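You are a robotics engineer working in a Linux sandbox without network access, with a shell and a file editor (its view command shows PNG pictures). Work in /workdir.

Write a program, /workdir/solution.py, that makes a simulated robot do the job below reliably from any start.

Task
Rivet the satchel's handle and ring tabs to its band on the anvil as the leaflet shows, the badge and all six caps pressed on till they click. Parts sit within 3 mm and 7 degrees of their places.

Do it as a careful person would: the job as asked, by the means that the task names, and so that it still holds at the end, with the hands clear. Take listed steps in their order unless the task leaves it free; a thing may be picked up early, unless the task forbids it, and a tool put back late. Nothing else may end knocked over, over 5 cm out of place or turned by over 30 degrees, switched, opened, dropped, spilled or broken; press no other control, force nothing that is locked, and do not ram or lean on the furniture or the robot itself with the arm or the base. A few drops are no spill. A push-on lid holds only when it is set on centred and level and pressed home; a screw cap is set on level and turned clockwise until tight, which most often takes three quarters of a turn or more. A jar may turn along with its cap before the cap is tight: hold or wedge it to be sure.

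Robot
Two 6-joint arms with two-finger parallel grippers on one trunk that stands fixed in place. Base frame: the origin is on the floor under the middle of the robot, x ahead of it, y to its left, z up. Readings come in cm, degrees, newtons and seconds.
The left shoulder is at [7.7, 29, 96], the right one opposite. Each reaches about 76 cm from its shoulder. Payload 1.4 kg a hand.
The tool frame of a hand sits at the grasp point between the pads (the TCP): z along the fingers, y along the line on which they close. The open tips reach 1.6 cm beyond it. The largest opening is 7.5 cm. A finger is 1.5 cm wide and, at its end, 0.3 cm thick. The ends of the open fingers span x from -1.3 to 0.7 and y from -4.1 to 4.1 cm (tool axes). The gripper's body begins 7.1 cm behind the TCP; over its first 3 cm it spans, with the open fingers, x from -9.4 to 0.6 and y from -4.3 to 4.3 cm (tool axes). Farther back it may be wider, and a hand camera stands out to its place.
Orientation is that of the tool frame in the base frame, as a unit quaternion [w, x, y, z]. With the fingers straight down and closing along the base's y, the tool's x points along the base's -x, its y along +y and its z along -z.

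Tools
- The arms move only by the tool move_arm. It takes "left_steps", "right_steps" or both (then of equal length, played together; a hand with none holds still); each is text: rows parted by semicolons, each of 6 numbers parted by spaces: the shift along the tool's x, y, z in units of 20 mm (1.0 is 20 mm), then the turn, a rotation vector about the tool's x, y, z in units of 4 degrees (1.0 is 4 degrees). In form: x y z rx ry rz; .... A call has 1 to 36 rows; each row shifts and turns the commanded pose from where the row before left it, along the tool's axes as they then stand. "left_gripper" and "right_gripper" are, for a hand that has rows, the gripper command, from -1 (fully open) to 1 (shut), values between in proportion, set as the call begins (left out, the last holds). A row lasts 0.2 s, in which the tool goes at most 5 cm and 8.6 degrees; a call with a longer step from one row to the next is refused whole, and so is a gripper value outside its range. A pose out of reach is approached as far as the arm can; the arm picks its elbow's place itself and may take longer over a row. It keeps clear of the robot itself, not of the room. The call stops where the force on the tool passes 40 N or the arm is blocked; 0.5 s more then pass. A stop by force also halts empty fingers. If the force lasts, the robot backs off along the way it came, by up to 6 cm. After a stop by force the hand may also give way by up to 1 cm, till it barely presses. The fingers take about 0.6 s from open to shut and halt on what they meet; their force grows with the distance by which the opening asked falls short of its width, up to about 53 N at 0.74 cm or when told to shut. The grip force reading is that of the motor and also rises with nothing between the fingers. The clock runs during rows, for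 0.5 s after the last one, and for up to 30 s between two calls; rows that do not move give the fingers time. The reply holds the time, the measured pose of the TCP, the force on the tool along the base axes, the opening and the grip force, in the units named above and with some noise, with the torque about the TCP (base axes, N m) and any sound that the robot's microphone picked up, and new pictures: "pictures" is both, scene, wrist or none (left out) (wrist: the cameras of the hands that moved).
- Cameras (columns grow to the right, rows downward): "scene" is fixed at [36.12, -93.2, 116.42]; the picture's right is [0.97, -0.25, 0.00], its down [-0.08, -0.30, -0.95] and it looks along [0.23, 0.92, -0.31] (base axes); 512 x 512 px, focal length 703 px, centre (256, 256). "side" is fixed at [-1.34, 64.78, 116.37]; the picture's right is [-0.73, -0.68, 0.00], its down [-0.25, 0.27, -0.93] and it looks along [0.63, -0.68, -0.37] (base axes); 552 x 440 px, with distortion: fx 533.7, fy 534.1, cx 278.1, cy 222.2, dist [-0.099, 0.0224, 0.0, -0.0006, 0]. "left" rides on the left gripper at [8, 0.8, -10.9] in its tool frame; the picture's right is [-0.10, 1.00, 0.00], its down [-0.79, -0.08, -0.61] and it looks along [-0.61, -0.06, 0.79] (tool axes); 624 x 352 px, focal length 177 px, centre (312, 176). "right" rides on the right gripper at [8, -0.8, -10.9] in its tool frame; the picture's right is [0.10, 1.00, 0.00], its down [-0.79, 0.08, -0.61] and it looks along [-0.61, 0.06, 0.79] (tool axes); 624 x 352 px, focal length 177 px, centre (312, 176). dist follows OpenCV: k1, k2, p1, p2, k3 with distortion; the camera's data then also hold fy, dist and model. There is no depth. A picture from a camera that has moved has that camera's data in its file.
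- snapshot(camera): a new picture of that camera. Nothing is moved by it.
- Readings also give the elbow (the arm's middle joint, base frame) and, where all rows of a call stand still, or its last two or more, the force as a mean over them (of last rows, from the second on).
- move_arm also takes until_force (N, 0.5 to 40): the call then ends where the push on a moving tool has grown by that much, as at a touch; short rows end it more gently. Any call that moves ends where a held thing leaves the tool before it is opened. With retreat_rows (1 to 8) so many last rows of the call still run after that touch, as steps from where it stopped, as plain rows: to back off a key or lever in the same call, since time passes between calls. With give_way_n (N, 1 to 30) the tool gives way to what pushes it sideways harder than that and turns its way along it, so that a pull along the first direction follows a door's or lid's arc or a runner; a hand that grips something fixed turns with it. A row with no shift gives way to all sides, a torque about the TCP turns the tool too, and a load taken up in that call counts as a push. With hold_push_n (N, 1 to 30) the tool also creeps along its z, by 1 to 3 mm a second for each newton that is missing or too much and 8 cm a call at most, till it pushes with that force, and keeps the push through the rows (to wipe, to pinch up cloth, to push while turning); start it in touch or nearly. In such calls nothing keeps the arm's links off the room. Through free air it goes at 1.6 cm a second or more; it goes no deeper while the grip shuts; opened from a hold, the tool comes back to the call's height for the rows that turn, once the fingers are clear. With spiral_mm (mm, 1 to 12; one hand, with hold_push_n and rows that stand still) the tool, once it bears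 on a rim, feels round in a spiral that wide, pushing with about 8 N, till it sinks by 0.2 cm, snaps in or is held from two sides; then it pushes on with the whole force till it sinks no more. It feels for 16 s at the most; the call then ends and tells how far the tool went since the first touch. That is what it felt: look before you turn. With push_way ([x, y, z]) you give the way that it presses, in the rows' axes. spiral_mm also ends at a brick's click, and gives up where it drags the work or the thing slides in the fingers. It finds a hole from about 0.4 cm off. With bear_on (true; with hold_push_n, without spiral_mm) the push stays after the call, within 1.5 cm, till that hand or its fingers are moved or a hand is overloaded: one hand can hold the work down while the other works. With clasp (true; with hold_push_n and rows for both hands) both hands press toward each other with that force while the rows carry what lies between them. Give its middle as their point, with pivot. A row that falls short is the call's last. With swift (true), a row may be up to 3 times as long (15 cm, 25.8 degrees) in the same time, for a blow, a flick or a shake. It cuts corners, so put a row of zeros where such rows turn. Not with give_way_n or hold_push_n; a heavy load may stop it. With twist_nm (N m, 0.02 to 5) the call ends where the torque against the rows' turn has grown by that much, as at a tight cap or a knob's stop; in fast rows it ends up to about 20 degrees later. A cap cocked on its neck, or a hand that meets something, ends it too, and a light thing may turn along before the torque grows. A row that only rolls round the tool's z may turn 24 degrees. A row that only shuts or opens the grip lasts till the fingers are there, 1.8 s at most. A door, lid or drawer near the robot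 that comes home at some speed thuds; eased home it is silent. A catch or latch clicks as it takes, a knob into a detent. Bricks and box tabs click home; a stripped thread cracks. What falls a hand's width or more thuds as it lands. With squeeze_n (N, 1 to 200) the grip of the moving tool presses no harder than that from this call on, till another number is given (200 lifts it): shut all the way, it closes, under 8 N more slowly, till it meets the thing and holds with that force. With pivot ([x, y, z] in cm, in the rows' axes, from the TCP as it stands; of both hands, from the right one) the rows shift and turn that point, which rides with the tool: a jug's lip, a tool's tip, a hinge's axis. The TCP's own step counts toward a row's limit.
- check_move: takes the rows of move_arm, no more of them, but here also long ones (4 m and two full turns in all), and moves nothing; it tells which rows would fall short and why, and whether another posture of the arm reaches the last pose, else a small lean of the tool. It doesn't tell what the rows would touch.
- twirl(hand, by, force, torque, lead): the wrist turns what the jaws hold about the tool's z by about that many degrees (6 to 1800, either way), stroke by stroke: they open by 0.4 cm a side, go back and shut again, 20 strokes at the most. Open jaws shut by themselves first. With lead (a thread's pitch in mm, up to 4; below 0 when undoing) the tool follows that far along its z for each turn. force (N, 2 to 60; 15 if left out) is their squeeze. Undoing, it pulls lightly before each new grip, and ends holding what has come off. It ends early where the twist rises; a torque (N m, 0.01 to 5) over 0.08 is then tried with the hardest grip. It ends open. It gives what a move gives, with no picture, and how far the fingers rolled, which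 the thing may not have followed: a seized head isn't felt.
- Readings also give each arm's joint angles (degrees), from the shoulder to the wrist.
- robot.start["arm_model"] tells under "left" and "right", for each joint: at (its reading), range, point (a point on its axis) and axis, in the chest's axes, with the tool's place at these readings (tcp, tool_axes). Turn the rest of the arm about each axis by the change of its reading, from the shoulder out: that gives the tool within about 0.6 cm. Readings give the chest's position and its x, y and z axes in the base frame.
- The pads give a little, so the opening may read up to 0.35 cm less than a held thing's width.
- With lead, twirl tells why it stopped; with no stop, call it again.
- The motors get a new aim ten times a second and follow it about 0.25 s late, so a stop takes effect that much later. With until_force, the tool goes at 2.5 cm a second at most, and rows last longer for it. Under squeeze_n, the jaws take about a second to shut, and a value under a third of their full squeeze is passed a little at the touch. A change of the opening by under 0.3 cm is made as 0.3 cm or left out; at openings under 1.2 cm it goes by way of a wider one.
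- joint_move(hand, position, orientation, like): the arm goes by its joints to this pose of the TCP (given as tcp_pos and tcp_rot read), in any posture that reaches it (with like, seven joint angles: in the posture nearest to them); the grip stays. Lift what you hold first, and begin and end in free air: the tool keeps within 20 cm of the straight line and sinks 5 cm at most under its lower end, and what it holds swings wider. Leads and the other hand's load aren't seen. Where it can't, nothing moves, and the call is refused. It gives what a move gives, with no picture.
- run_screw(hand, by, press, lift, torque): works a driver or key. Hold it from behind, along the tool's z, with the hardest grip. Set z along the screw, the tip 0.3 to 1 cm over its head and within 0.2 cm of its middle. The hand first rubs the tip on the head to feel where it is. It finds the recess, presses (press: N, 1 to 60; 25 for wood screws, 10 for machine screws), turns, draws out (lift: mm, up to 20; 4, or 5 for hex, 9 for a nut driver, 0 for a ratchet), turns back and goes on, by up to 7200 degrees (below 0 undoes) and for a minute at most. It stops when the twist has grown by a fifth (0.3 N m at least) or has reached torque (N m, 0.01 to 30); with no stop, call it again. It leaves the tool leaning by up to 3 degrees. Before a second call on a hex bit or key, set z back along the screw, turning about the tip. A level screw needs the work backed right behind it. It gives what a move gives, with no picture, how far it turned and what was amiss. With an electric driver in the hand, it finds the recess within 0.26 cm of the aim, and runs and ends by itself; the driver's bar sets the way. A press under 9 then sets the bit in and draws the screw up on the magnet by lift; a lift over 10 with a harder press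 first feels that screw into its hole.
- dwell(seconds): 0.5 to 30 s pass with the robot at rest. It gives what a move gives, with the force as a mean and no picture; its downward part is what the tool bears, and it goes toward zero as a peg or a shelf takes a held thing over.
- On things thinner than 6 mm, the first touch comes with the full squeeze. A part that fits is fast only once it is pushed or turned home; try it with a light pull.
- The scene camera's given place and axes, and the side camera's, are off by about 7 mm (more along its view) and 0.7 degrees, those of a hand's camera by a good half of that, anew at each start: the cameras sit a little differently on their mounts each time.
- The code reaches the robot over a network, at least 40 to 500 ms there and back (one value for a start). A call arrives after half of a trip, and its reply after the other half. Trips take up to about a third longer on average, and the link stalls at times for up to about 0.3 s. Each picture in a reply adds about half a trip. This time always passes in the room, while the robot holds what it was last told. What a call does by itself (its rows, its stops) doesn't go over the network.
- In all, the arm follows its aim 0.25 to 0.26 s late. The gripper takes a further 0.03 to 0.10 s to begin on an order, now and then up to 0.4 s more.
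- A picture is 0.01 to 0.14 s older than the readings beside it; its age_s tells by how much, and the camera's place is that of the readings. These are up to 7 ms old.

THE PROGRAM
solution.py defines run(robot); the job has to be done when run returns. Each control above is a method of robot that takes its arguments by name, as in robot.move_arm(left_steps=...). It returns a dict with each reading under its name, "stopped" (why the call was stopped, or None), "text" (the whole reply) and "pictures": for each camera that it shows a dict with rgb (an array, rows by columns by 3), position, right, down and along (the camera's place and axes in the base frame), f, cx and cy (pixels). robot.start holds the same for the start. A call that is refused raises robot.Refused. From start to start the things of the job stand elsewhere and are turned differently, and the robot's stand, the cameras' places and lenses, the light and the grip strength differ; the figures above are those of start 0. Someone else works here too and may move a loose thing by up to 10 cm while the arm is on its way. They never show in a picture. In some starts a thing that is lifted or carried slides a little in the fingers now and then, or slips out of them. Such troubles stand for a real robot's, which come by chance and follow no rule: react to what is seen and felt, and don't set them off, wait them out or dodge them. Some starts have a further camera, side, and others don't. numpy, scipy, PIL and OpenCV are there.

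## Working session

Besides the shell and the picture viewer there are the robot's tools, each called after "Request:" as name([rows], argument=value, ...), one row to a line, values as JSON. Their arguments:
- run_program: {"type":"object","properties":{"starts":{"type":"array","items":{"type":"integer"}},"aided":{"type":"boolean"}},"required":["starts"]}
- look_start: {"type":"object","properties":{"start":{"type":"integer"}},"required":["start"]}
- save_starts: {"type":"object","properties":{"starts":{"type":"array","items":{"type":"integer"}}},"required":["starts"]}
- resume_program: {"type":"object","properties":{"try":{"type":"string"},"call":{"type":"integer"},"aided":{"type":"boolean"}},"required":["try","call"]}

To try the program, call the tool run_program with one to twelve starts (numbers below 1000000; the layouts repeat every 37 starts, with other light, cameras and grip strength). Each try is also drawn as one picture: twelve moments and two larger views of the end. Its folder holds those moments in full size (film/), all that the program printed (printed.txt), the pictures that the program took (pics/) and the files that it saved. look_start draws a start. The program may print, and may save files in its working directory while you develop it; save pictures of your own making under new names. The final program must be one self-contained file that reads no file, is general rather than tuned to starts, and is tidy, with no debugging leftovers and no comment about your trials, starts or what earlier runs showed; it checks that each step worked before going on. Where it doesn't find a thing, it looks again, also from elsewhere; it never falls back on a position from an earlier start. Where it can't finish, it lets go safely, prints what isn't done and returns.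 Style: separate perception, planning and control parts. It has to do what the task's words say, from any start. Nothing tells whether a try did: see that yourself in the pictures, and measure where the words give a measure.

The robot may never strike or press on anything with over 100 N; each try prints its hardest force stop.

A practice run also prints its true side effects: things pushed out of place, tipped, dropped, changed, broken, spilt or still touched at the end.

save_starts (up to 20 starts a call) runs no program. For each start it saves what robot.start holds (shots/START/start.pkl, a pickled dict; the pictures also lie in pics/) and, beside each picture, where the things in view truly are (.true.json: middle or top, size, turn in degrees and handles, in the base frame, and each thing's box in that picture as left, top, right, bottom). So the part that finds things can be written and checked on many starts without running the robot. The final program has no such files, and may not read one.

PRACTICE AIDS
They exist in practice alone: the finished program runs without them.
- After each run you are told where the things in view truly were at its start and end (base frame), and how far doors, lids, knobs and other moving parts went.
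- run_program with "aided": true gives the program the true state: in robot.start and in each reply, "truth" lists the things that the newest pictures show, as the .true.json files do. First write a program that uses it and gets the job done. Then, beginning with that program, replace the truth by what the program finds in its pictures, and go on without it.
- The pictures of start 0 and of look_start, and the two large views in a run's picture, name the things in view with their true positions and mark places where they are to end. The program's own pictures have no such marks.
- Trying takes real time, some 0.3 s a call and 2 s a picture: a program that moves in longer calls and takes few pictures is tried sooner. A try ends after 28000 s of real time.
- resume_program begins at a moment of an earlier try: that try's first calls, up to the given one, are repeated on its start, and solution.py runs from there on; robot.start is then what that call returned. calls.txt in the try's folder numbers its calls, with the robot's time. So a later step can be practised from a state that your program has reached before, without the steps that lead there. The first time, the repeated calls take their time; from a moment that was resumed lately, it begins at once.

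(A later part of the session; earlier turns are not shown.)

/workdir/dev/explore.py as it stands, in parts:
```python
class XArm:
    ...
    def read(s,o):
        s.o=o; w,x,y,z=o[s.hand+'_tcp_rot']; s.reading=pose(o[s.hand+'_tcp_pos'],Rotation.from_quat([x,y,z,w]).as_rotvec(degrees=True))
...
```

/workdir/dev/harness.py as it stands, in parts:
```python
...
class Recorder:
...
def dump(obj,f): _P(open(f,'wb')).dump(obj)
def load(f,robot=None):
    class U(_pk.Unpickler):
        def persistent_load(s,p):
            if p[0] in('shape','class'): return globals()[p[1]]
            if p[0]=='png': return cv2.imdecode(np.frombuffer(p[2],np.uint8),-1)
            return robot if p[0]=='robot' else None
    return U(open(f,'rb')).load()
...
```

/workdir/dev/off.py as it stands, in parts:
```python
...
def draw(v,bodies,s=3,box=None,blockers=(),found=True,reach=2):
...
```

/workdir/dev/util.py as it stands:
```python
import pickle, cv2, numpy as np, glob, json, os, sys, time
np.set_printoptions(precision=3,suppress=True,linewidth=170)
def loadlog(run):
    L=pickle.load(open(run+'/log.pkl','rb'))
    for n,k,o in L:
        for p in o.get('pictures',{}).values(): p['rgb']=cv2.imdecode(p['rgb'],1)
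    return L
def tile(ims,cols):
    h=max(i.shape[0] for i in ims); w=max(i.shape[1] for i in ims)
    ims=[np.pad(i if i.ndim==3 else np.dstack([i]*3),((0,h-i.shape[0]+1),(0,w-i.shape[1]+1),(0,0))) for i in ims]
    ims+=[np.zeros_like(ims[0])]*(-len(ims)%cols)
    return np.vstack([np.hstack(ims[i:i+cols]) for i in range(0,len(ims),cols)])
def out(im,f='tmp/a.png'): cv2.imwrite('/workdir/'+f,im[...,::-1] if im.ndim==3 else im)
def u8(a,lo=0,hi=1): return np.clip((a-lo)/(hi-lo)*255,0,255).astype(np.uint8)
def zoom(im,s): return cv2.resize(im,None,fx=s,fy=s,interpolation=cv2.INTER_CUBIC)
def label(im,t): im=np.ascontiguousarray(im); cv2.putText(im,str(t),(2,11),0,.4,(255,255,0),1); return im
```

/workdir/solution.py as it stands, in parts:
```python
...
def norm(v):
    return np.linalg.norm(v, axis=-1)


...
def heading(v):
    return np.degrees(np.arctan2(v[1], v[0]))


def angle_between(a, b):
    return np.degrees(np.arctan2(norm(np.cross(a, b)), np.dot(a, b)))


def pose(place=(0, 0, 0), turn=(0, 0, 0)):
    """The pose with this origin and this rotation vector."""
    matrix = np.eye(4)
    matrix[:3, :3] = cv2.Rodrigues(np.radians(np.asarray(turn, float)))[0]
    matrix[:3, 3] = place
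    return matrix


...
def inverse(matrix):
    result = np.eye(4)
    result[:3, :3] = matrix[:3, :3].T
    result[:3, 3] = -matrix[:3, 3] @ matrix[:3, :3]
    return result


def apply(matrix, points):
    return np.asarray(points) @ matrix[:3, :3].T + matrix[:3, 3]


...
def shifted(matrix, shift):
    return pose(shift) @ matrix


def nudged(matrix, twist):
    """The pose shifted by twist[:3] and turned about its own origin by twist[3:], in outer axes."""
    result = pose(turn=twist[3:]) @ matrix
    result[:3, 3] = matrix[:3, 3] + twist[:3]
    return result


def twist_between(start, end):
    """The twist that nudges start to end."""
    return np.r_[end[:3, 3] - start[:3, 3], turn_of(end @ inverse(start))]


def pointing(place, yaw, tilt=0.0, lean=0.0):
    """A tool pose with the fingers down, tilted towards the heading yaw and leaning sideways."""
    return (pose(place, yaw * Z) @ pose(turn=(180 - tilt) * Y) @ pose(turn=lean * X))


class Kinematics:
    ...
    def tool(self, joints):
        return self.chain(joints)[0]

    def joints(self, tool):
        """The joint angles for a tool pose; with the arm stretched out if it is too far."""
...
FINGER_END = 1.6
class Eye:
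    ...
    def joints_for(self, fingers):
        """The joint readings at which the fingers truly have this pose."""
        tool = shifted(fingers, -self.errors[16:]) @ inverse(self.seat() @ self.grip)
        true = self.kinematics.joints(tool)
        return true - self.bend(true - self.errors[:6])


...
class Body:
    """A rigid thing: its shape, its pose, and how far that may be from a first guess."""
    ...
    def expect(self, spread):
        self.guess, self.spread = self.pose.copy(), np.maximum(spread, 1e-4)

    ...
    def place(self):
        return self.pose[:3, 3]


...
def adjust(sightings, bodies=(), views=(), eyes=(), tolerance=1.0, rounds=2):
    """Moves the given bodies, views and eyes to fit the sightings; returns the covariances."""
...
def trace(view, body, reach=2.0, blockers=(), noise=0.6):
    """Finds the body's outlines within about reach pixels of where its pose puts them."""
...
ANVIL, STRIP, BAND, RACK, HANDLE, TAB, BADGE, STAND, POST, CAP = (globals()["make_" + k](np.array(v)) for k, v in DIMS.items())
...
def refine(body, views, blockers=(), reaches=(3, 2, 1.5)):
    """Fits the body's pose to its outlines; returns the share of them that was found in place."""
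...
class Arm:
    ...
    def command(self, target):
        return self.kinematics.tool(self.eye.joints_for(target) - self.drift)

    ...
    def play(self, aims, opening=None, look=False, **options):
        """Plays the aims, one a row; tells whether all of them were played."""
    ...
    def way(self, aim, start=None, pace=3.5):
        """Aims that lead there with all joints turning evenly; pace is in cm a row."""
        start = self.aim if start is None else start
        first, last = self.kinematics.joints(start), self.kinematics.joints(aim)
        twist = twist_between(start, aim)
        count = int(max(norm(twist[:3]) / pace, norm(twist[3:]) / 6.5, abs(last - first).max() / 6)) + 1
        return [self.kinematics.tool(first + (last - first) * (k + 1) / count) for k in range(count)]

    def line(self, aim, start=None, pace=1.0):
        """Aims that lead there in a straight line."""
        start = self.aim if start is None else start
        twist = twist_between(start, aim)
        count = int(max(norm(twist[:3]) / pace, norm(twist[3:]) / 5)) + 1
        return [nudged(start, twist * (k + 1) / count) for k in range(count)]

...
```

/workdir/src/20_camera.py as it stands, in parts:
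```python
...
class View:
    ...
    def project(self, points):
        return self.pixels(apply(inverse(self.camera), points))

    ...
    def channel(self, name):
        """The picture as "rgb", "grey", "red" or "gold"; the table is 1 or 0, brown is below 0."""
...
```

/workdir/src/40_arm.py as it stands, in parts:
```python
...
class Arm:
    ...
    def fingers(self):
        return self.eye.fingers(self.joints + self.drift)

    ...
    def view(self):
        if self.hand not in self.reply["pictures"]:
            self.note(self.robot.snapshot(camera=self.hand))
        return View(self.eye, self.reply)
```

Request:
run_program(starts=[4], aided=true)

```text
start 4: the program ran to its end; ended at 60 s after 23 calls; force stops 0; side effects: none; picture: runs/011_start4/film.png
truly, at the start (base frame, cm): stiffening strip middle [47.9, 24.6, 76.1], turned -12.0 degrees; leather band middle [46.5, 18.0, 76.2], turned -12.0 degrees; rivet post middle [32.1, -9.2, 74.8], turned 42.0 degrees; rivet post middle [53.7, -29.2, 74.8], turned 164.0 degrees; rivet post middle [58.3, -28.6, 74.8], turned 136.0 degrees; rivet post middle [43.7, -26.7, 76.0], turned 90.0 degrees; rivet post middle [28.6, -22.9, 74.8], turned -14.0 degrees; rivet post middle [50.6, -26.6, 74.8], turned 11.0 degrees; leather handle middle [60.0, -12.8, 76.7], turned 90.0 degrees; ring tab middle [30.5, -31.5, 75.5], turned 86.0 degrees; ring tab middle [36.1, 8.5, 75.5], turned -14.0 degrees; rivet cap middle [40.2, -21.5, 74.5], turned -1.0 degrees; rivet cap middle [54.4, -13.8, 74.5], turned -117.0 degrees; rivet cap middle [34.0, -14.3, 74.5], turned 100.0 degrees; rivet cap middle [52.9, -23.0, 74.5], turned -72.0 degrees; rivet cap middle [37.5, -17.2, 74.5],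 turned 142.0 degrees
truly, at the end (base frame, cm): stiffening strip middle [47.9, 24.6, 76.1], turned -12.0 degrees; leather band middle [46.5, 18.0, 76.2], turned -12.0 degrees; rivet post middle [32.1, -9.2, 74.8], turned 42.0 degrees; rivet post middle [53.7, -29.2, 74.8], turned 164.0 degrees; rivet post middle [58.3, -28.6, 74.8], turned 136.0 degrees; rivet post middle [43.7, -26.7, 76.0], turned 90.0 degrees; rivet post middle [28.6, -22.9, 74.8], turned -14.0 degrees; rivet post middle [50.6, -26.6, 74.8], turned 11.0 degrees; leather handle middle [60.0, -12.8, 76.7], turned 90.0 degrees; ring tab middle [30.5, -31.5, 75.5], turned 86.0 degrees; ring tab middle [36.1, 8.5, 75.5], turned -14.0 degrees; rivet cap middle [40.2, -21.5, 74.5], turned -1.0 degrees; rivet cap middle [54.4, -13.8, 74.5], turned -117.0 degrees; rivet cap middle [34.0, -14.3, 74.5], turned 100.0 degrees; rivet cap middle [52.9, -23.0, 74.5], turned -72.0 degrees; rivet cap middle [37.5, -17.2, 74.5], turned 142.0 degrees
anvil [47.41 -6.04 74.  ] 90 1.0
rivet block [ 42.07 -30.84  74.  ] 90 1.0
band [46.22 18.14 76.  ] -12 1.0
handle [ 59.91 -12.82  74.  ] 90 1.0
ring tab [35.39  8.69 74.  ] -14 1.0
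ring tab [ 30.35 -32.29  74.  ] 86 1.0
badge [ 39.85 -10.83  75.42] 99 1.0
strip [47.62 24.71 76.  ] -12 1.0
rack [46.92 21.26 74.  ] -12 1.0
badge stand [ 39.82 -10.84  74.  ] 98 1.0
cap [ 37.45 -17.27  73.98] 0 1.0
cap [ 33.86 -14.37  73.97] 0 1.0
post [31.93 -9.3  73.9 ] 0 1.0
cap [36.82 -2.74 73.95] 0 1.0
post [ 28.43 -23.09  73.95] 0 1.0
post [ 53.63 -29.32  73.95] 0 1.0
post [ 43.58 -26.79  75.17] 0 1.0
cap [ 40.17 -21.6   74.  ] 0 1.0
cap [ 54.33 -13.83  74.  ] 0 1.0
cap [ 52.93 -23.1   73.98] 0 1.0
post [ 58.3  -28.73  73.95] 0 1.0
n 23
```

```bash
cd /workdir; cat >> dev/harness.py <<'E'
def resume(robot,f):
    robot=Recorder(robot); S=load('/workdir/runs/'+f,robot); robot.n=S['n']; return robot,S
def reaching(arm,place,tilt,roll=0): return pointing(place,heading(np.asarray(place)-arm.kinematics.base),tilt)@pose(turn=roll*Z)
def tips(F,x=0.0,h=0.0): return F@pose((-x,0,-(FINGER_END-h)))
def said(a): return [l for l in a.reply['text'].split('\n') if not l.startswith(('left','right','chest','time')) or 'reach' in l]
E
cat > dev/x2.py <<'E'
def run(robot):
    robot,S=resume(robot,'011_start4/state.pkl'); a=S['A']['right']; an=S['B'][0]; K=a.kinematics; rng=np.random.default_rng(0)
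    a.play(a.way(a.command(reaching(a,(47,-15,86),20))))
    R={}
    for st in 'ABCD':
        E=[]
        for n in range(10):
            T=reaching(a,(rng.uniform(42,56),rng.uniform(-18,0),82.5),25)
            a.play(a.way(a.command(shifted(T,2*Z)))+a.line(a.command(T),a.command(shifted(T,2*Z)),.7)+[a.command(T)]*2); e=[]
            for it in range(7):
                err=(a.fingers-T)[:3,3]; e.append(err); goal=a.eye.joints_for(T); gap=goal-a.joints
                if st=='A': aims=[shifted(a.aim,-err*.8)]*3
                if st=='B': aims=[K.tool(goal+a.FRICTION*.6*np.clip(gap/.1,-1,1))]*3
                if st=='C':
                    c=a.command(T); aims=[shifted(c,.3*(1-k/12)*np.array([np.cos(k*1.57),np.sin(k*1.57),np.cos(k*1.57)])) for k in range(12)]+[c]*2
                if st=='D':
                    q=K.joints(a.aim); aims=[K.tool(q+gap*.7)]*3
                a.play(aims)
            E.append(e)
        E=np.array(E)*10; print(st,'lateral rms',np.sqrt((E[...,:2]**2).sum(-1).mean(0)),'best',np.minimum.accumulate(norm(E[...,:2]),1).mean(0),'z rms',np.sqrt((E[...,2]**2).mean(0)))
E
cat src/*.py dev/harness.py dev/x2.py > solution.py
```

```text
(no output)
```

Request:
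resume_program(try="011_start4", call=23, aided=true)

```text
start 4: the program ran to its end; ended at 650 s after 321 calls; force stops 0; side effects: none; picture: runs/012_start4/film.png
truly, at the start (base frame, cm): stiffening strip middle [47.9, 24.6, 76.1], turned -12.0 degrees; leather band middle [46.5, 18.0, 76.2], turned -12.0 degrees; rivet post middle [32.1, -9.2, 74.8], turned 42.0 degrees; rivet post middle [53.7, -29.2, 74.8], turned 164.0 degrees; rivet post middle [58.3, -28.6, 74.8], turned 136.0 degrees; rivet post middle [43.7, -26.7, 76.0], turned 90.0 degrees; rivet post middle [28.6, -22.9, 74.8], turned -14.0 degrees; rivet post middle [50.6, -26.6, 74.8], turned 11.0 degrees; leather handle middle [60.0, -12.8, 76.7], turned 90.0 degrees; ring tab middle [30.5, -31.5, 75.5], turned 86.0 degrees; ring tab middle [36.1, 8.5, 75.5], turned -14.0 degrees; rivet cap middle [40.2, -21.5, 74.5], turned -1.0 degrees; rivet cap middle [54.4, -13.8, 74.5], turned -117.0 degrees; rivet cap middle [34.0, -14.3, 74.5], turned 100.0 degrees; rivet cap middle [52.9, -23.0, 74.5], turned -72.0 degrees; rivet cap middle [37.5, -17.2, 74.5], turned 142.0 degrees
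truly, at the end (base frame, cm): stiffening strip middle [47.9, 24.6, 76.1], turned -12.0 degrees; leather band middle [46.5, 18.0, 76.2], turned -12.0 degrees; rivet post middle [32.1, -9.2, 74.8], turned 42.0 degrees; rivet post middle [53.7, -29.2, 74.8], turned 164.0 degrees; rivet post middle [58.3, -28.6, 74.8], turned 136.0 degrees; rivet post middle [43.7, -26.7, 76.0], turned 90.0 degrees; rivet post middle [28.6, -22.9, 74.8], turned -14.0 degrees; rivet post middle [50.6, -26.6, 74.8], turned 11.0 degrees; leather handle middle [60.0, -12.8, 76.7], turned 90.0 degrees; ring tab middle [30.5, -31.5, 75.5], turned 86.0 degrees; ring tab middle [36.1, 8.5, 75.5], turned -14.0 degrees; rivet cap middle [40.2, -21.5, 74.5], turned -1.0 degrees; rivet cap middle [54.4, -13.8, 74.5], turned -117.0 degrees; rivet cap middle [34.0, -14.3, 74.5], turned 100.0 degrees; rivet cap middle [52.9, -23.0, 74.5], turned -72.0 degrees; rivet cap middle [37.5, -17.2, 74.5], turned 142.0 degrees
A lateral rms [1.19 0.85 0.71 0.77 0.66 0.69 0.62] best [1.1  0.69 0.46 0.42 0.34 0.31 0.31] z rms [2.96 0.64 0.73 0.72 0.78 0.79 1.06]
B lateral rms [1.58 1.53 1.23 1.33 1.27 1.13 1.08] best [1.41 0.89 0.71 0.59 0.59 0.4  0.4 ] z rms [3.34 2.26 1.02 1.65 1.17 1.07 1.23]
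C lateral rms [1.22 1.17 1.35 1.17 0.85 1.32 1.5 ] best [1.09 0.78 0.78 0.72 0.56 0.52 0.52] z rms [3.11 0.8  1.14 1.15 1.21 1.33 1.62]
D lateral rms [1.36 0.94 0.66 0.7  0.75 0.6  0.93] best [1.2  0.75 0.42 0.37 0.36 0.36 0.32] z rms [2.68 1.36 0.99 1.14 1.17 0.94 1.38]
```

```bash
cd /workdir
cat >> src/40_arm.py <<'E'

    def settle(self, target, tolerance=0.05, tries=5, axes=(1, 1, 1), turn=0.0):
        """Creeps up on the target against the joints' friction; tells whether it got there."""
        for _ in range(tries):
            error = twist_between(self.fingers, target) * np.r_[axes, [turn] * 3]
            if norm(error[:3]) < tolerance:
                return True
            self.play([nudged(self.aim, 0.8 * error)] * 3)
        return False
E
cat > dev/x2.py <<'E'
def look(a,B,tag=''):
    a.play([a.aim]*2,look=True); v=a.view()
    for r in (3,2,1.5): adjust([trace(v,B[0],r,B)],views=[v],tolerance=r/2.5)
    a.drift=v.slack.copy(); VV.append(v); print(len(VV)-1,tag,'slack',v.slack,'F',a.force,'w',a.opening,a.reply[a.hand+'_grasp_force'],said(a)); return v
VV=[]
def run(robot):
    robot,S=resume(robot,'011_start4/state.pkl'); a=S['A']['right']; B=S['B']; an=B[0]
    posts=[r for r in S['R'] if r.shape is POST]
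    for p,u,tilt,h in ((posts[0],-7.5,20,.55),(posts[1],-9.6,10,.55),(posts[2],-12.1,30,.5)):
        G=lambda:tips(reaching(a,p.place+h*Z,tilt),.4)
        a.play(a.way(a.command(shifted(G(),9*Z))),opening=2.6)
        a.play(a.line(a.command(shifted(G(),2.2*Z)))); v=look(a,B,'hover'); p.expect((1,1,0,0,0,0)); old=p.place.copy(); refine(p,[v],B,(4,2,1.5)); print('moved',p.place-old)
        a.play(a.line(a.command(G()),pace=.6)); a.settle(G()); v=look(a,B,'down'); old=p.place.copy(); refine(p,[v],B); print('moved',p.place-old)
        a.play([a.aim]*6,opening=0,squeeze_n=30); v=look(a,B,'shut')
        inh=inverse(v.fingers)@p.pose; inh[1,3]=0; print('inhand',inh[:3,3])
        a.play(a.line(shifted(a.aim,6*Z))); v=look(a,B,'lift')
        D=apply(an.pose,(u,0,2.5))
        T=reaching(a,D,tilt); T[:3,3]=D-T[:3,:3]@inh[:3,3]
        a.play(a.way(a.command(shifted(T,4*Z)))); a.play(a.line(a.command(shifted(T,.6*Z)),pace=.7)); v=look(a,B,'above')
        a.settle(shifted(T,.3*Z)); v=look(a,B,'above2'); print('err',(v.fingers-T)[:3,3])
        for k in range(4):
            a.play(a.line(shifted(a.aim,-.25*Z),pace=.1)+[shifted(a.aim,-.25*Z)]*3); print('  z',(a.fingers-T)[:3,3],'aim',(a.aim-a.command(T))[:3,3],a.force)
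        v=look(a,B,'pressed'); print('err',(v.fingers-T)[:3,3])
        a.play([a.aim]*4,opening=1.3); v=look(a,B,'open'); print('err',(v.fingers-T)[:3,3])
        a.play(a.line(shifted(a.aim,2.5*Z),pace=.5)); a.play([a.aim]*3,opening=5); v=look(a,B,'up')
        a.play(a.line(shifted(a.aim,5*Z)))
    dump(dict(S,VV=VV,n=robot.n),'state.pkl'); print(robot.n)
E
cat src/*.py dev/harness.py dev/x2.py > solution.py; echo "exec(open('/workdir/dev/harness.py').read())" >> dev/off.py
```

```text
(no output)
```

Request:
resume_program(try="011_start4", call=23, aided=true)

```text
start 4: the program ran to its end; ended at 205 s after 98 calls; force stops 0; side effects: none; picture: runs/013_start4/film.png
truly, at the start (base frame, cm): stiffening strip middle [47.9, 24.6, 76.1], turned -12.0 degrees; leather band middle [46.5, 18.0, 76.2], turned -12.0 degrees; rivet post middle [32.1, -9.2, 74.8], turned 42.0 degrees; rivet post middle [53.7, -29.2, 74.8], turned 164.0 degrees; rivet post middle [58.3, -28.6, 74.8], turned 136.0 degrees; rivet post middle [43.7, -26.7, 76.0], turned 90.0 degrees; rivet post middle [28.6, -22.9, 74.8], turned -14.0 degrees; rivet post middle [50.6, -26.6, 74.8], turned 11.0 degrees; leather handle middle [60.0, -12.8, 76.7], turned 90.0 degrees; ring tab middle [30.5, -31.5, 75.5], turned 86.0 degrees; ring tab middle [36.1, 8.5, 75.5], turned -14.0 degrees; rivet cap middle [40.2, -21.5, 74.5], turned -1.0 degrees; rivet cap middle [54.4, -13.8, 74.5], turned -117.0 degrees; rivet cap middle [34.0, -14.3, 74.5], turned 100.0 degrees; rivet cap middle [52.9, -23.0, 74.5], turned -72.0 degrees; rivet cap middle [37.5, -17.2, 74.5], turned 142.0 degrees
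truly, at the end (base frame, cm): stiffening strip middle [47.9, 24.6, 76.1], turned -12.0 degrees; leather band middle [46.5, 18.0, 76.2], turned -12.0 degrees; rivet post middle [47.5, -13.5, 77.3], turned 29.0 degrees; rivet post middle [47.6, -18.2, 77.2], turned 178.0 degrees; rivet post middle [58.3, -28.6, 74.8], turned 136.0 degrees; rivet post middle [43.7, -26.7, 76.0], turned 90.0 degrees; rivet post middle [47.5, -15.6, 77.3], turned -14.0 degrees; rivet post middle [50.6, -26.6, 74.8], turned 11.0 degrees; leather handle middle [60.0, -12.8, 76.7], turned 90.0 degrees; ring tab middle [30.5, -31.5, 75.5], turned 86.0 degrees; ring tab middle [36.1, 8.5, 75.5], turned -14.0 degrees; rivet cap middle [40.2, -21.5, 74.5], turned -1.0 degrees; rivet cap middle [54.4, -13.8, 74.5], turned -117.0 degrees; rivet cap middle [34.0, -14.3, 74.5], turned 100.0 degrees; rivet cap middle [52.9, -23.0, 74.5], turned -72.0 degrees; rivet cap middle [37.5, -17.2, 74.5], turned 142.0 degrees
 0.06 -0.03 -0.03 -0.02 -0.14] F [-0.03  0.13  0.08] w 5.01 0.0 []
9 hover slack [-0.09  0.04  0.09  0.05 -0.02  0.03] F [ 0.22 -0.18  0.16] w 2.61 0.1 []
moved [-0.    0.14  0.  ]
10 down slack [-0.02  0.03  0.07  0.04  0.01  0.  ] F [-0.47  0.05  0.13] w 2.61 0.0 []
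moved [ 0.04 -0.01  0.  ]
11 shut slack [ 0.03  0.03  0.07  0.04  0.03 -0.02] F [ 0.55 -0.07  0.35] w 0.3 32.5 []
inhand [0.55 0.   2.15]
12 lift slack [ 0.04  0.03  0.08  0.05  0.02 -0.02] F [ 0.08 -0.01 -0.41] w 0.3 33.0 []
13 above slack [ 0.   -0.03 -0.07 -0.05  0.01 -0.07] F [-0.11  0.24  0.23] w 0.3 33.1 []
14 above2 slack [-0.1  -0.01 -0.07 -0.07  0.02 -0.08] F [-0.8   0.13 -0.01] w 0.3 33.1 []
err [-0.01 -0.1   0.29]
  z [ 0.1  -0.04  0.19] aim [ 0.05 -0.04 -0.04] [-0.54 -0.24  0.23]
  z [0.14 0.01 0.1 ] aim [ 0.05 -0.04 -0.3 ] [-0.25 -0.51  0.45]
  z [ 0.14 -0.01 -0.03] aim [ 0.05 -0.04 -0.55] [-0.02 -0.31  3.16]
  z [ 0.16 -0.05 -0.04] aim [ 0.05 -0.04 -0.8 ] [-0.81 -0.09  2.59]
15 pressed slack [-0.02 -0.03 -0.08 -0.06  0.01 -0.09] F [-0.62 -0.02  2.32] w 0.3 32.7 []
err [ 0.14 -0.04 -0.03]
16 open slack [-0.02 -0.03 -0.07 -0.06  0.01 -0.1 ] F [-0.33 -0.17  0.35] w 1.32 0.0 []
err [ 0.1  -0.02 -0.06]
17 up slack [-0.09 -0.01 -0.06 -0.06  0.04 -0.09] F [0.67 0.03 0.07] w 5.01 0.0 []
18 hover slack [ 0.14 -0.07 -0.1  -0.06 -0.08  0.09] F [-0.03  0.1   0.12] w 2.55 0.0 []
moved [ 0.06 -0.03 -0.  ]
19 down slack [ 0.09 -0.06 -0.11 -0.02 -0.09  0.14] F [-0.39  0.11  0.25] w 2.55 0.0 []
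moved [-0.01  0.01  0.  ]
20 shut slack [ 0.1  -0.08 -0.12 -0.01 -0.09  0.15] F [-0.65 -0.01  0.03] w 0.33 32.6 []
inhand [0.6  0.   2.05]
21 lift slack [ 0.14 -0.08 -0.1  -0.02 -0.12  0.07] F [-0.15 -0.05 -0.05] w 0.33 32.4 []
22 above slack [ 0.08 -0.02  0.01  0.01 -0.12 -0.13] F [-0.25  0.26  0.47] w 0.33 32.5 []
23 above2 slack [ 0.02 -0.    0.02  0.02 -0.09 -0.14] F [-0.13  0.08  0.04] w 0.33 32.6 []
err [-0.05 -0.11  0.19]
  z [ 0.02 -0.11  0.15] aim [ 0.07 -0.21  0.01] [-0.34  0.28  0.32]
  z [ 0.05 -0.11 -0.03] aim [ 0.07 -0.21 -0.24] [0.06 0.01 0.38]
  z [ 0.08 -0.14 -0.2 ] aim [ 0.07 -0.21 -0.49] [-0.47  0.15  1.  ]
  z [ 0.14 -0.08 -0.23] aim [ 0.07 -0.22 -0.74] [-1.36 -0.42  2.85]
24 pressed slack [ 0.02 -0.05  0.03  0.04 -0.13 -0.16] F [-1.22 -0.06  2.7 ] w 0.33 32.3 []
err [ 0.13 -0.11 -0.21]
25 open slack [ 0.04 -0.04  0.01  0.03 -0.14 -0.14] F [-1.34 -0.1   3.46] w 1.32 0.0 []
err [ 0.13  0.04 -0.18]
26 up slack [ 0.07 -0.01  0.03  0.03 -0.11 -0.1 ] F [ 0.07 -0.08 -0.05] w 5.01 0.0 []
121
```

```bash
cd /workdir; cat >> dev/harness.py <<'E'
import builtins as _b
def dprint(*a,**k):
    with open('dev.txt','a') as f: _b.print(*a,file=f,**k)
E
cat > tmp/t3.py <<'E'
exec(open('/workdir/dev/off.py').read())
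S=load('runs/013_start4/state.pkl'); VV=S['VV']; ims=[]
for i in range(27):
    if i%9 in (1,2,6,7,8): ims.append(label(zoom(VV[i].raw[120:184,290:354],4),i))
out(tile(ims,5))
E
python3 tmp/t3.py; head -16 runs/013_start4/printed.txt
```

```text
0 hover slack [ 0.03  0.1   0.18  0.14  0.09 -0.12] F [-0.05  0.05  0.33] w 2.61 0.0 []
moved [0.01 0.07 0.  ]
1 down slack [-0.05  0.11  0.15  0.14  0.08 -0.11] F [0.   0.31 0.12] w 2.61 0.0 []
moved [ 0.01  0.04 -0.  ]
2 shut slack [-0.04  0.11  0.16  0.14  0.05 -0.1 ] F [ 0.01 -0.02  0.4 ] w 0.3 32.4 []
inhand [0.55 0.   2.12]
3 lift slack [-0.05  0.08  0.19  0.13  0.09 -0.08] F [ 0.23  0.   -0.32] w 0.3 32.1 []
4 above slack [ 0.1   0.01 -0.03 -0.03  0.02 -0.13] F [0.05 0.04 0.43] w 0.3 32.4 []
5 above2 slack [ 0.1   0.01 -0.02 -0.03  0.02 -0.14] F [0.28 0.29 0.02] w 0.3 31.9 []
err [ 0.08 -0.04  0.42]
  z [0.12 0.01 0.24] aim [ 0.16 -0.14  0.09] [-0.09 -0.25  0.38]
  z [ 0.07 -0.01  0.01] aim [ 0.17 -0.14 -0.17] [-0.43 -0.03  0.42]
  z [ 0.2  -0.02 -0.05] aim [ 0.17 -0.14 -0.42] [-0.1   0.13  0.45]
  z [ 0.2  -0.01 -0.07] aim [ 0.17 -0.14 -0.67] [-1.33 -0.21  2.21]
6 pressed slack [ 0.09 -0.   -0.02 -0.03 -0.01 -0.14] F [-0.78  0.07  1.65] w 0.3 32.0 []
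err [ 0.18 -0.05 -0.08]
```

View /workdir/tmp/a.png

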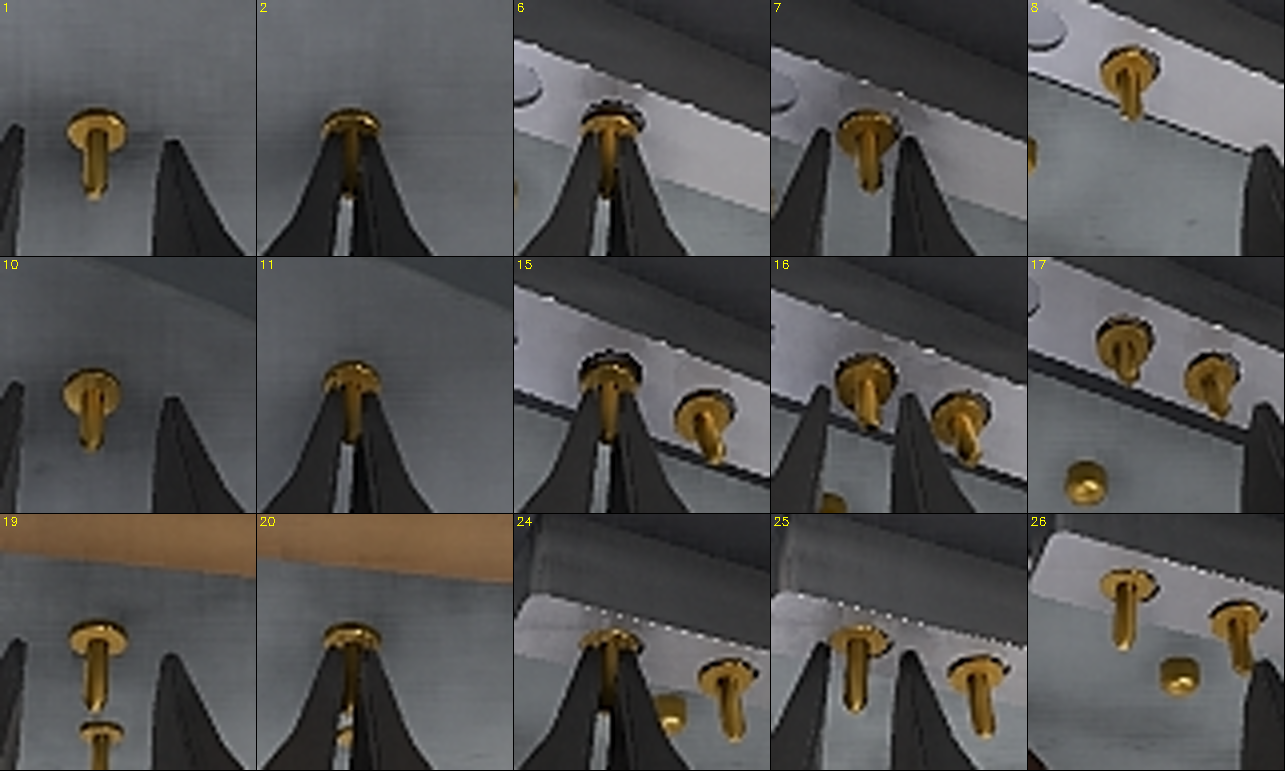

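```bash
cd /workdir; cat > dev/xlib.py <<'E'
print=dprint
VV=[]
def look(a,B,tag='',quiet=False):
    a.play([a.aim]*2,look=True); v=a.view()
    for r in (3,2,1.5): adjust([trace(v,B[0],r,B)],views=[v],tolerance=r/2.5)
    a.drift=v.slack.copy(); VV.append(v)
    if not quiet: print(len(VV)-1,tag,'F',a.force,'w',a.opening,a.reply[a.hand+'_grasp_force'],said(a))
    return v
def stand_report(a,B,ps,us):
    an=B[0]; c=apply(an.pose,(np.mean(us),0,5.5)); vs=[]
    a.play(a.way(a.command(reaching(a,c+3*Z,20))),opening=7.5)
    for tilt,roll in((30,0),(20,65),(20,-65)):
        a.play(a.way(a.command(reaching(a,c+1.5*Z,tilt,roll)))); vs.append(look(a,B,quiet=True))
    for p,u in zip(ps,us):
        p.pose=an.pose@pose((u,0,2.42)); p.expect((.2,.2,.1,6,6,0)); q=refine(p,vs,ps,(2.5,2,1.5,1.5)); m=inverse(an.pose)@p.pose
        print('post',u,'base',m[:3,3]-(u,0,2.5),'tip',apply(m,(0,0,1.5))[:2]-(u,0),'tilt %.1f q %.2f'%(angle_between(m[:3,2],Z),q))
E
cat > dev/x2.py <<'E'
def run(robot):
    robot,S=resume(robot,'011_start4/state.pkl'); a=S['A']['right']; B=S['B']; an=B[0]
    posts=[r for r in S['R'] if r.shape is POST]+[Body(POST,pose((50.55,-26.7,74)))]
    US=(12.1,9.6,7.5,-7.5,-9.6,-12.1); order=[0,1,3,5,2,4]; posts=[posts[i] for i in order]
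    for i,(p,u) in enumerate(zip(posts,US)):
        tilt,h=24,.55
        G=lambda:tips(reaching(a,p.place+h*Z,tilt),.4)
        a.play(a.way(a.command(shifted(G(),9*Z))),opening=2.6)
        a.play(a.line(a.command(shifted(G(),2.2*Z)))); v=look(a,B,'hover',1); p.expect((1,1,0,0,0,0)); refine(p,[v],B,(4,2,1.5))
        a.play(a.line(a.command(G()),pace=.6)); a.settle(G(),.08); v=look(a,B,'down',1); refine(p,[v],B)
        a.play([a.aim]*6,opening=0,squeeze_n=30)
        inh=inverse(a.fingers)@p.pose; inh[1,3]=0
        a.play(a.line(shifted(a.aim,6*Z)))
        D=apply(an.pose,(u,0,2.5))
        T=reaching(a,D,tilt); T[:3,3]=D-T[:3,:3]@inh[:3,3]
        a.play(a.way(a.command(shifted(T,4*Z)))); a.play(a.line(a.command(shifted(T,.2*Z)),pace=.7)); v=look(a,B,'above',1)
        a.settle(shifted(T,.2*Z)); print('post',i,'settled',(a.fingers-T)[:3,3])
        if i%2==0:
            c=shifted(a.aim,-.55*Z); a.play(a.line(c,pace=.15)+[c]*2); print('  pressed',(a.fingers-T)[:3,3],a.force)
            c=shifted(c,-(a.fingers-T)[:3,3]*[1,1,0])
            for rep in range(2):
                n=28; a.play([shifted(c,.35*(1-k/n)*np.array([np.cos(k*.9),np.sin(k*.9),0])) for k in range(n)]+[c]*3); print('  dithered',(a.fingers-T)[:3,3],a.force)
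        else:
            t=a.reply['time_s']; a.play([a.aim]*3,hold_push_n=4,spiral_mm=3,push_way=list(-a.aim[2,:3])); print('  spiral',(a.fingers-T)[:3,3],a.force,a.reply['time_s']-t,a.reply['stopped'],said(a)); a.aim=a.kinematics.tool(a.joints)
        v=look(a,B,'pressed'); print('  err',(v.fingers-T)[:3,3])
        a.play([a.aim]*4,opening=1.3)
        a.play(a.line(shifted(a.aim,2.5*Z),pace=.5)); v=look(a,B,'up',1)
        a.play(a.line(shifted(a.aim,5*Z)))
    stand_report(a,B,posts[:3],US[:3]); stand_report(a,B,posts[3:],US[3:])
    dump(dict(S,VV=VV,n=robot.n,posts=posts),'state.pkl'); print(robot.n)
E
cat src/*.py dev/harness.py dev/xlib.py dev/x2.py > solution.py
```

```text
(no output)
```

Request:
resume_program(try="011_start4", call=23, aided=true)

```text
start 4: the program ran to its end; ended at 409 s after 168 calls; force stops 0; side effects: none; picture: runs/014_start4/film.png
truly, at the start (base frame, cm): stiffening strip middle [47.9, 24.6, 76.1], turned -12.0 degrees; leather band middle [46.5, 18.0, 76.2], turned -12.0 degrees; rivet post middle [32.1, -9.2, 74.8], turned 42.0 degrees; rivet post middle [53.7, -29.2, 74.8], turned 164.0 degrees; rivet post middle [58.3, -28.6, 74.8], turned 136.0 degrees; rivet post middle [43.7, -26.7, 76.0], turned 90.0 degrees; rivet post middle [28.6, -22.9, 74.8], turned -14.0 degrees; rivet post middle [50.6, -26.6, 74.8], turned 11.0 degrees; leather handle middle [60.0, -12.8, 76.7], turned 90.0 degrees; ring tab middle [30.5, -31.5, 75.5], turned 86.0 degrees; ring tab middle [36.1, 8.5, 75.5], turned -14.0 degrees; rivet cap middle [40.2, -21.5, 74.5], turned -1.0 degrees; rivet cap middle [54.4, -13.8, 74.5], turned -117.0 degrees; rivet cap middle [34.0, -14.3, 74.5], turned 100.0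 degrees; rivet cap middle [52.9, -23.0, 74.5], turned -72.0 degrees; rivet cap middle [37.5, -17.2, 74.5], turned 142.0 degrees
truly, at the end (base frame, cm): stiffening strip middle [47.9, 24.6, 76.1], turned -12.0 degrees; leather band middle [46.5, 18.0, 76.2], turned -12.0 degrees; rivet post middle [47.6, 6.1, 77.2], turned 45.0 degrees; rivet post middle [51.3, -14.2, 74.8], turned -179.0 degrees; rivet post middle [47.4, -18.0, 77.2], turned 146.0 degrees; rivet post middle [46.7, 0.8, 76.9], turned 129.0 degrees; rivet post middle [28.6, -22.9, 74.8], turned -14.0 degrees; rivet post middle [47.6, -13.5, 77.2], turned 33.0 degrees; leather handle middle [60.0, -12.8, 76.7], turned 90.0 degrees; ring tab middle [30.5, -31.5, 75.5], turned 86.0 degrees; ring tab middle [36.1, 8.5, 75.5], turned -14.0 degrees; rivet cap middle [40.2, -21.5, 74.5], turned -1.0 degrees; rivet cap middle [54.4, -13.8, 74.5], turned -117.0 degrees; rivet cap middle [34.0, -14.3, 74.5], turned 100.0 degrees; rivet cap middle [52.9, -23.0, 74.5], turned -72.0 degrees; rivet cap middle [37.5, -17.2, 74.5], turned 142.0 degrees
```

```bash
cd /workdir; cat $(ls -d runs/* | tail -1)/dev.txt
```

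```text
post 0 settled [0.   0.   0.16]
  pressed [-0.01  0.08 -0.18] [-0.43 -0.46  2.35]
  dithered [ 0.02  0.08 -0.18] [-0.77 -1.26  0.73]
  dithered [ 0.11 -0.03 -0.28] [0.02 0.27 1.5 ]
3 pressed F [-0.84 -0.59  1.27] w 0.3 32.4 []
  err [-0.    0.03 -0.23]
post 1 settled [0.02 0.01 0.24]
  spiral [ 0.01  0.34 -4.15] [-1.46 -1.    4.31] 20.0 None ['the right tool went since the first touch: [0.06, 0.05, 0.0]']
8 pressed F [-2.19 -2.13  4.69] w 0.0 8.2 []
  err [ 0.15  0.14 -4.13]
post 2 settled [-0.04  0.03  0.05]
  pressed [0.01 0.07 0.05] [-0.68 -0.68  5.34]
  dithered [0.25 0.14 0.04] [-1.15 -0.35  4.79]
  dithered [0.27 0.22 0.03] [-1.13 -0.36  4.38]
13 pressed F [-1.07 -0.51  3.91] w 0.33 31.4 []
  err [0.21 0.21 0.05]
post 3 settled [-0.13 -0.05 -0.04]
  spiral [-0.07 -0.03 -0.16] [-1.03 -0.16  4.97] 17.599999999999966 None ['the right tool went since the first touch: [-0.02, -0.01, -0.02]']
18 pressed F [-0.93 -0.13  5.45] w 0.33 33.3 []
  err [-0.05 -0.12 -0.18]
post 4 settled [0.17 0.   0.21]
  pressed [0.18 0.07 0.08] [-0.13 -0.05  0.08]
  dithered [-0.15  0.04 -0.32] [ 0.6   0.28 -0.22]
  dithered [-0.06  0.07 -0.2 ] [ 0.23  0.08 -0.19]
23 pressed F [0.04 0.27 0.04] w 0.33 33.1 []
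  err [-0.07 -0.03 -0.25]
post 5 settled [ 0.04 -0.1   0.14]
  spiral [-0.02  0.23 -0.06] [-1.13 -1.42  5.33] 16.799999999999955 None ['the right tool went since the first touch: [-0.03, 0.3, -0.2]']
28 pressed F [-1.65 -2.    5.13] w 0.33 30.2 []
  err [ 0.02  0.09 -0.09]
post 12.1 base [ 0.1  -0.03 -0.07] tip [ 0.08 -0.08] tilt 2.0 q 0.87
post 9.6 base [ 0.04  0.07 -0.12] tip [-0.    0.05] tilt 1.7 q 0.10
post 7.5 base [ 0.13 -0.06  0.09] tip [ 0.15 -0.11] tilt 2.1 q 0.42
post -7.5 base [-0.04 -0.02 -0.09] tip [-0.02 -0.09] tilt 2.7 q 0.92
post -9.6 base [-0.1   0.03 -0.18] tip [-0.13  0.1 ] tilt 3.1 q 0.14
post -12.1 base [-0.04  0.01 -0.1 ] tip [-0.01  0.06] tilt 2.3 q 0.85
191
```

```bash
cd /workdir; cat > tmp/t3.py <<'E'
exec(open('/workdir/dev/off.py').read())
S=load('runs/014_start4/state.pkl'); VV=S['VV']; ims=[]
for i in range(30):
    if i//5 in (1,2,4,5): ims.append(label(zoom(VV[i].raw[115:195,282:362],3),i))
out(tile(ims,5))
E
python3 tmp/t3.py
```

```text
(no output)
```

View /workdir/tmp/a.png

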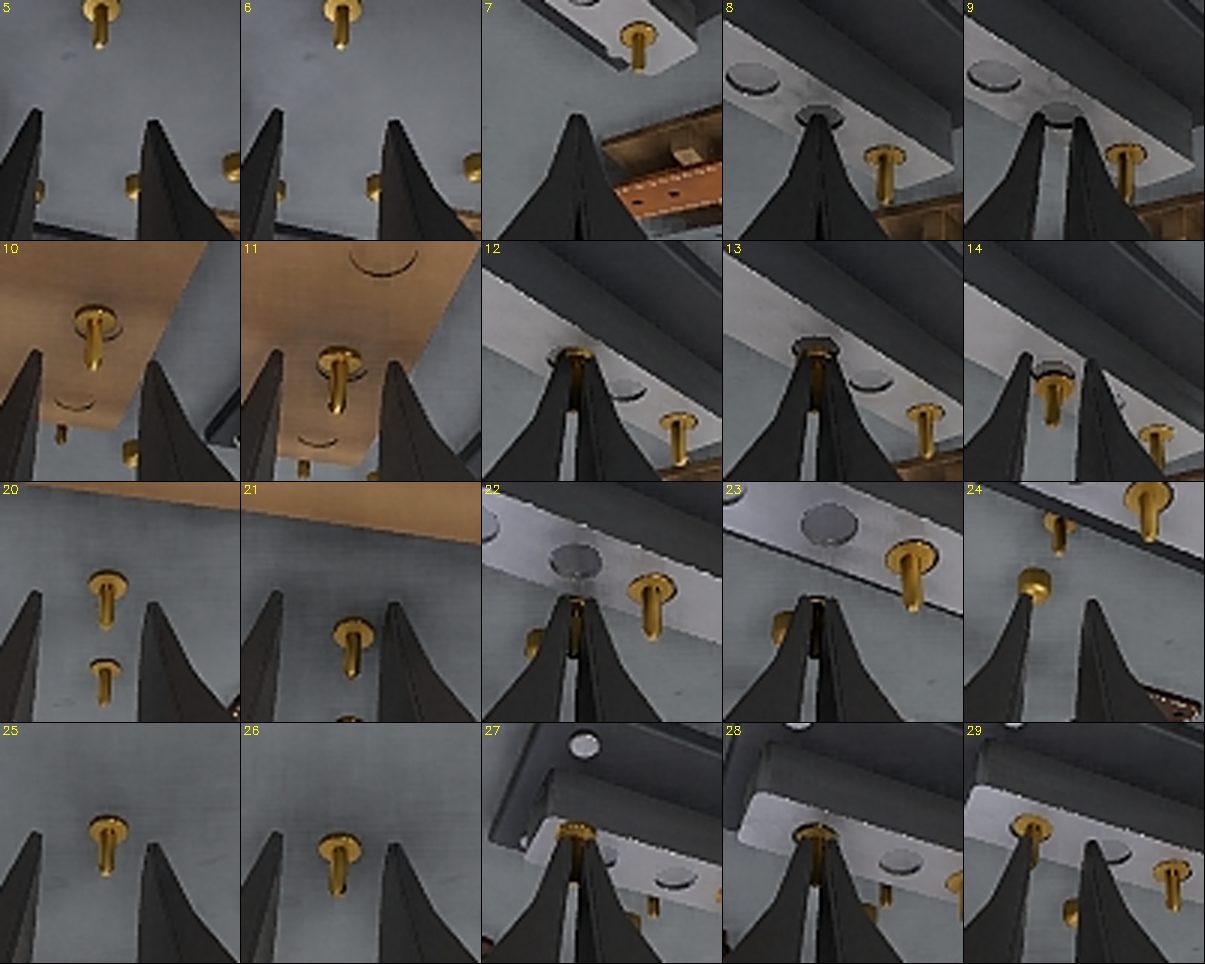

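```bash
cd /workdir
cat > tmp/t3.py <<'E'
exec(open('/workdir/dev/off.py').read())
S=load('runs/014_start4/state.pkl'); VV=S['VV']; ims=[]
S0=load('runs/011_start4/state.pkl'); P=[r for r in S0['R'] if r.shape is POST]
for i in (20,21,12,13):
    v=VV[i]; w=np.s_[125:185,292:352]
    ims+=[zoom(v.raw[w],5),cv2.resize(u8(v.channel('gold')[w],-.1,.6),None,None,5,5,0),cv2.resize(u8((v.channel('rgb')[...,1]-v.channel('rgb')[...,2])[w],-.1,.6),None,None,5,5,0)]
    if i==20:
        p=P[2]; print(p.place,v.project(p.place),v.slack); p.expect((1,1,0,0,0,0)); 
        for r in (4,2,1.5): refine(p,[v],(),(r,)); print(p.place,v.project(p.place))
    ims.append(draw(v,[p],5,(292,125,352,185)))
out(tile(ims,4))
E
python3 tmp/t3.py
```

```text
[ 53.63 -29.32  73.95] [318.92 147.75] [ 0.07 -0.16 -0.14  0.08 -0.19  0.07]
[ 53.66 -29.42  73.95] [317.71 147.8 ]
[ 53.67 -29.42  73.95] [317.71 147.93]
[ 53.67 -29.42  73.95] [317.72 147.92]
```

View /workdir/tmp/a.png

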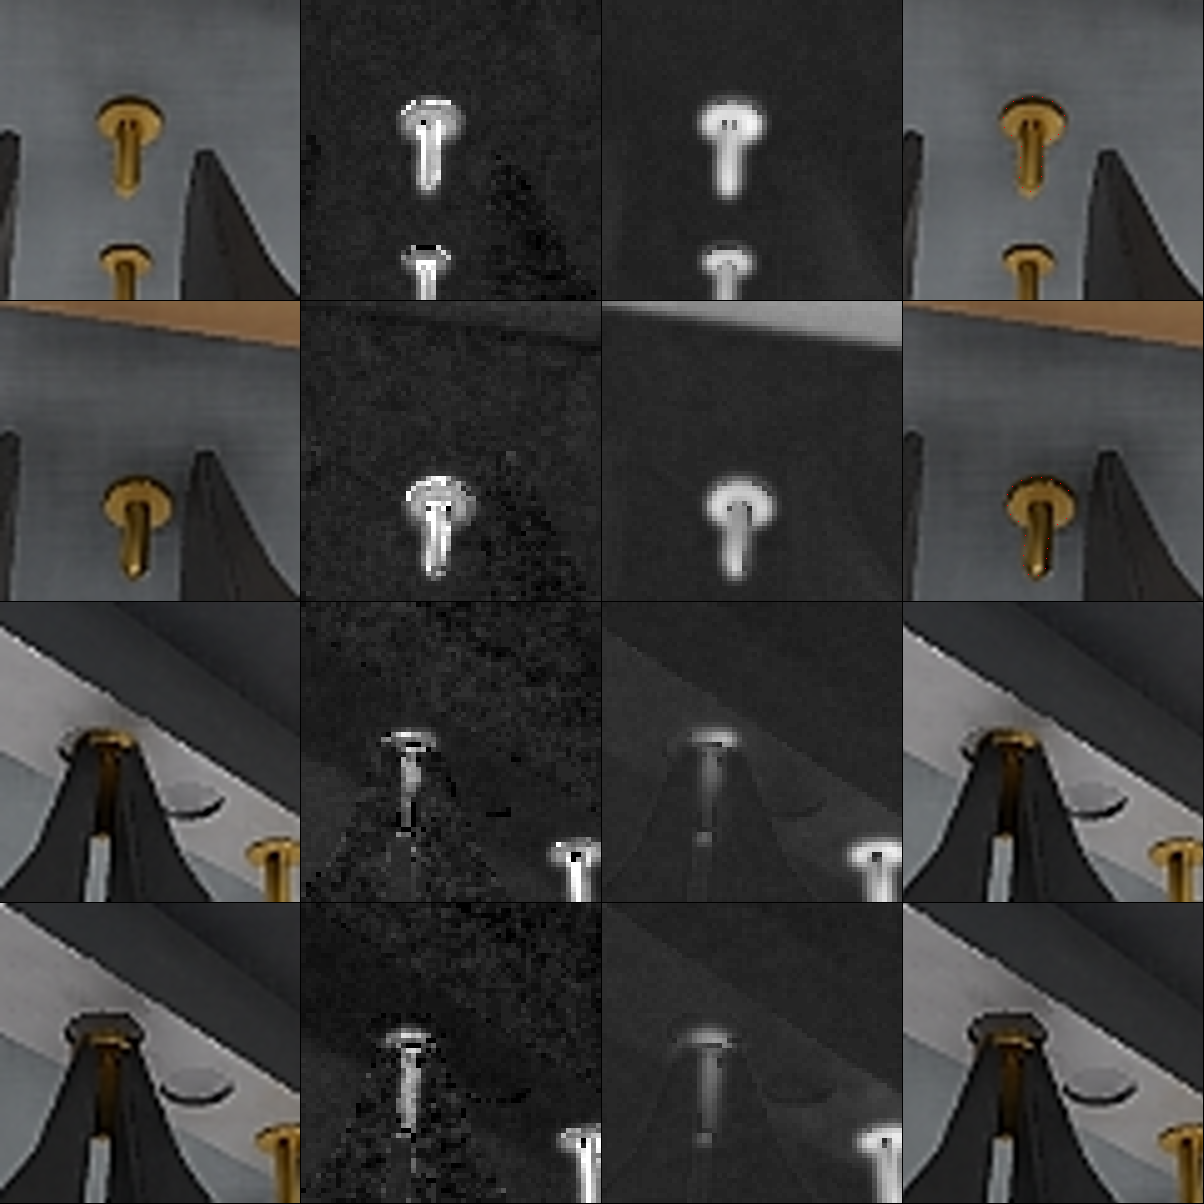

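```bash
cd /workdir; cat > tmp/t3.py <<'E'
exec(open('/workdir/dev/off.py').read())
S=load('runs/014_start4/state.pkl'); VV=S['VV']
for i in (5,6,10,11,20,21,22,23,25,26):
    v=VV[i]; print(i,apply(v.fingers,(.4,0,1.6)),apply(v.eye.fingers(v.joints),(.4,0,1.6)),v.joints,v.slack)
E
python3 tmp/t3.py; grep -n "" runs/014_start4/calls.txt | sed -n 128,142p | cut -c1-200
```

```text
5 [ 28.42 -23.03  78.22] [ 28.58 -23.02  78.3 ] [ 17.03  -0.14 153.14   4.62  89.52  -1.98] [ 0.07  0.05  0.13  0.08 -0.02 -0.01]
6 [ 28.41 -23.02  78.22] [ 28.57 -23.02  78.3 ] [ 17.04  -0.14 153.15   4.63  89.52  -1.97] [ 0.08  0.05  0.13  0.08 -0.03 -0.01]
10 [ 43.37 -26.82  76.87] [ 43.38 -26.9   76.85] [  5.08  28.11 118.86  11.65  89.69  -2.32] [ 0.02 -0.03  0.    0.02 -0.21 -0.03]
11 [ 43.36 -26.96  75.53] [ 43.35 -26.94  75.52] [  5.01  30.6  118.63  10.15  89.68  -2.36] [-0.14 -0.02  0.    0.01 -0.21  0.05]
20 [ 52.61 -29.86  75.69] [ 52.49 -29.99  75.51] [ 0.77 46.32 89.22 24.65 90.51 -2.9 ] [ 0.07 -0.16 -0.14  0.08 -0.19  0.07]
21 [ 52.61 -30.03  74.2 ] [ 52.57 -29.84  74.04] [ 1.7  55.27 74.61 38.63 92.51 -2.65] [-0.27 -0.18 -0.07  0.18 -0.11 -0.06]
22 [ 48.65 -15.08  76.75] [ 48.63 -15.17  76.68] [19.29 42.59 92.97 25.03 89.64 -2.44] [ 0.09 -0.05 -0.05 -0.   -0.01 -0.13]
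23 [ 49.81 -14.84  76.72] [ 49.76 -14.88  76.72] [19.15 45.07 88.16 27.76 89.57 -2.61] [ 0.04  0.04 -0.06 -0.07 -0.02 -0.15]
25 [ 57.03 -29.31  75.28] [ 57.09 -29.38  75.33] [ 1.53 56.14 70.6  33.47 90.97 -2.6 ] [ 0.07  0.02  0.06  0.04 -0.02  0.01]
26 [ 57.59 -28.81  74.35] [ 57.57 -28.97  74.31] [ 1.94 58.73 67.93 33.93 90.97 -2.24] [ 0.16 -0.03 -0.03  0.01 -0.04  0.02]
128:128 281.4 s move_arm
129:129 282.6 s move_arm
130:130 283.8 s move_arm
131:131 285.0 s move_arm
132:132 286.2 s move_arm
133:133 287.2 s move_arm
134:134 289.9 s move_arm
135:135 291.9 s move_arm
136:136 293.6 s move_arm
137:137 295.4 s move_arm
138:138 296.4 s move_arm
139:139 297.7 s move_arm
140:140 298.9 s move_arm
141:141 300.1 s move_arm
142:142 301.4 s move_arm
```

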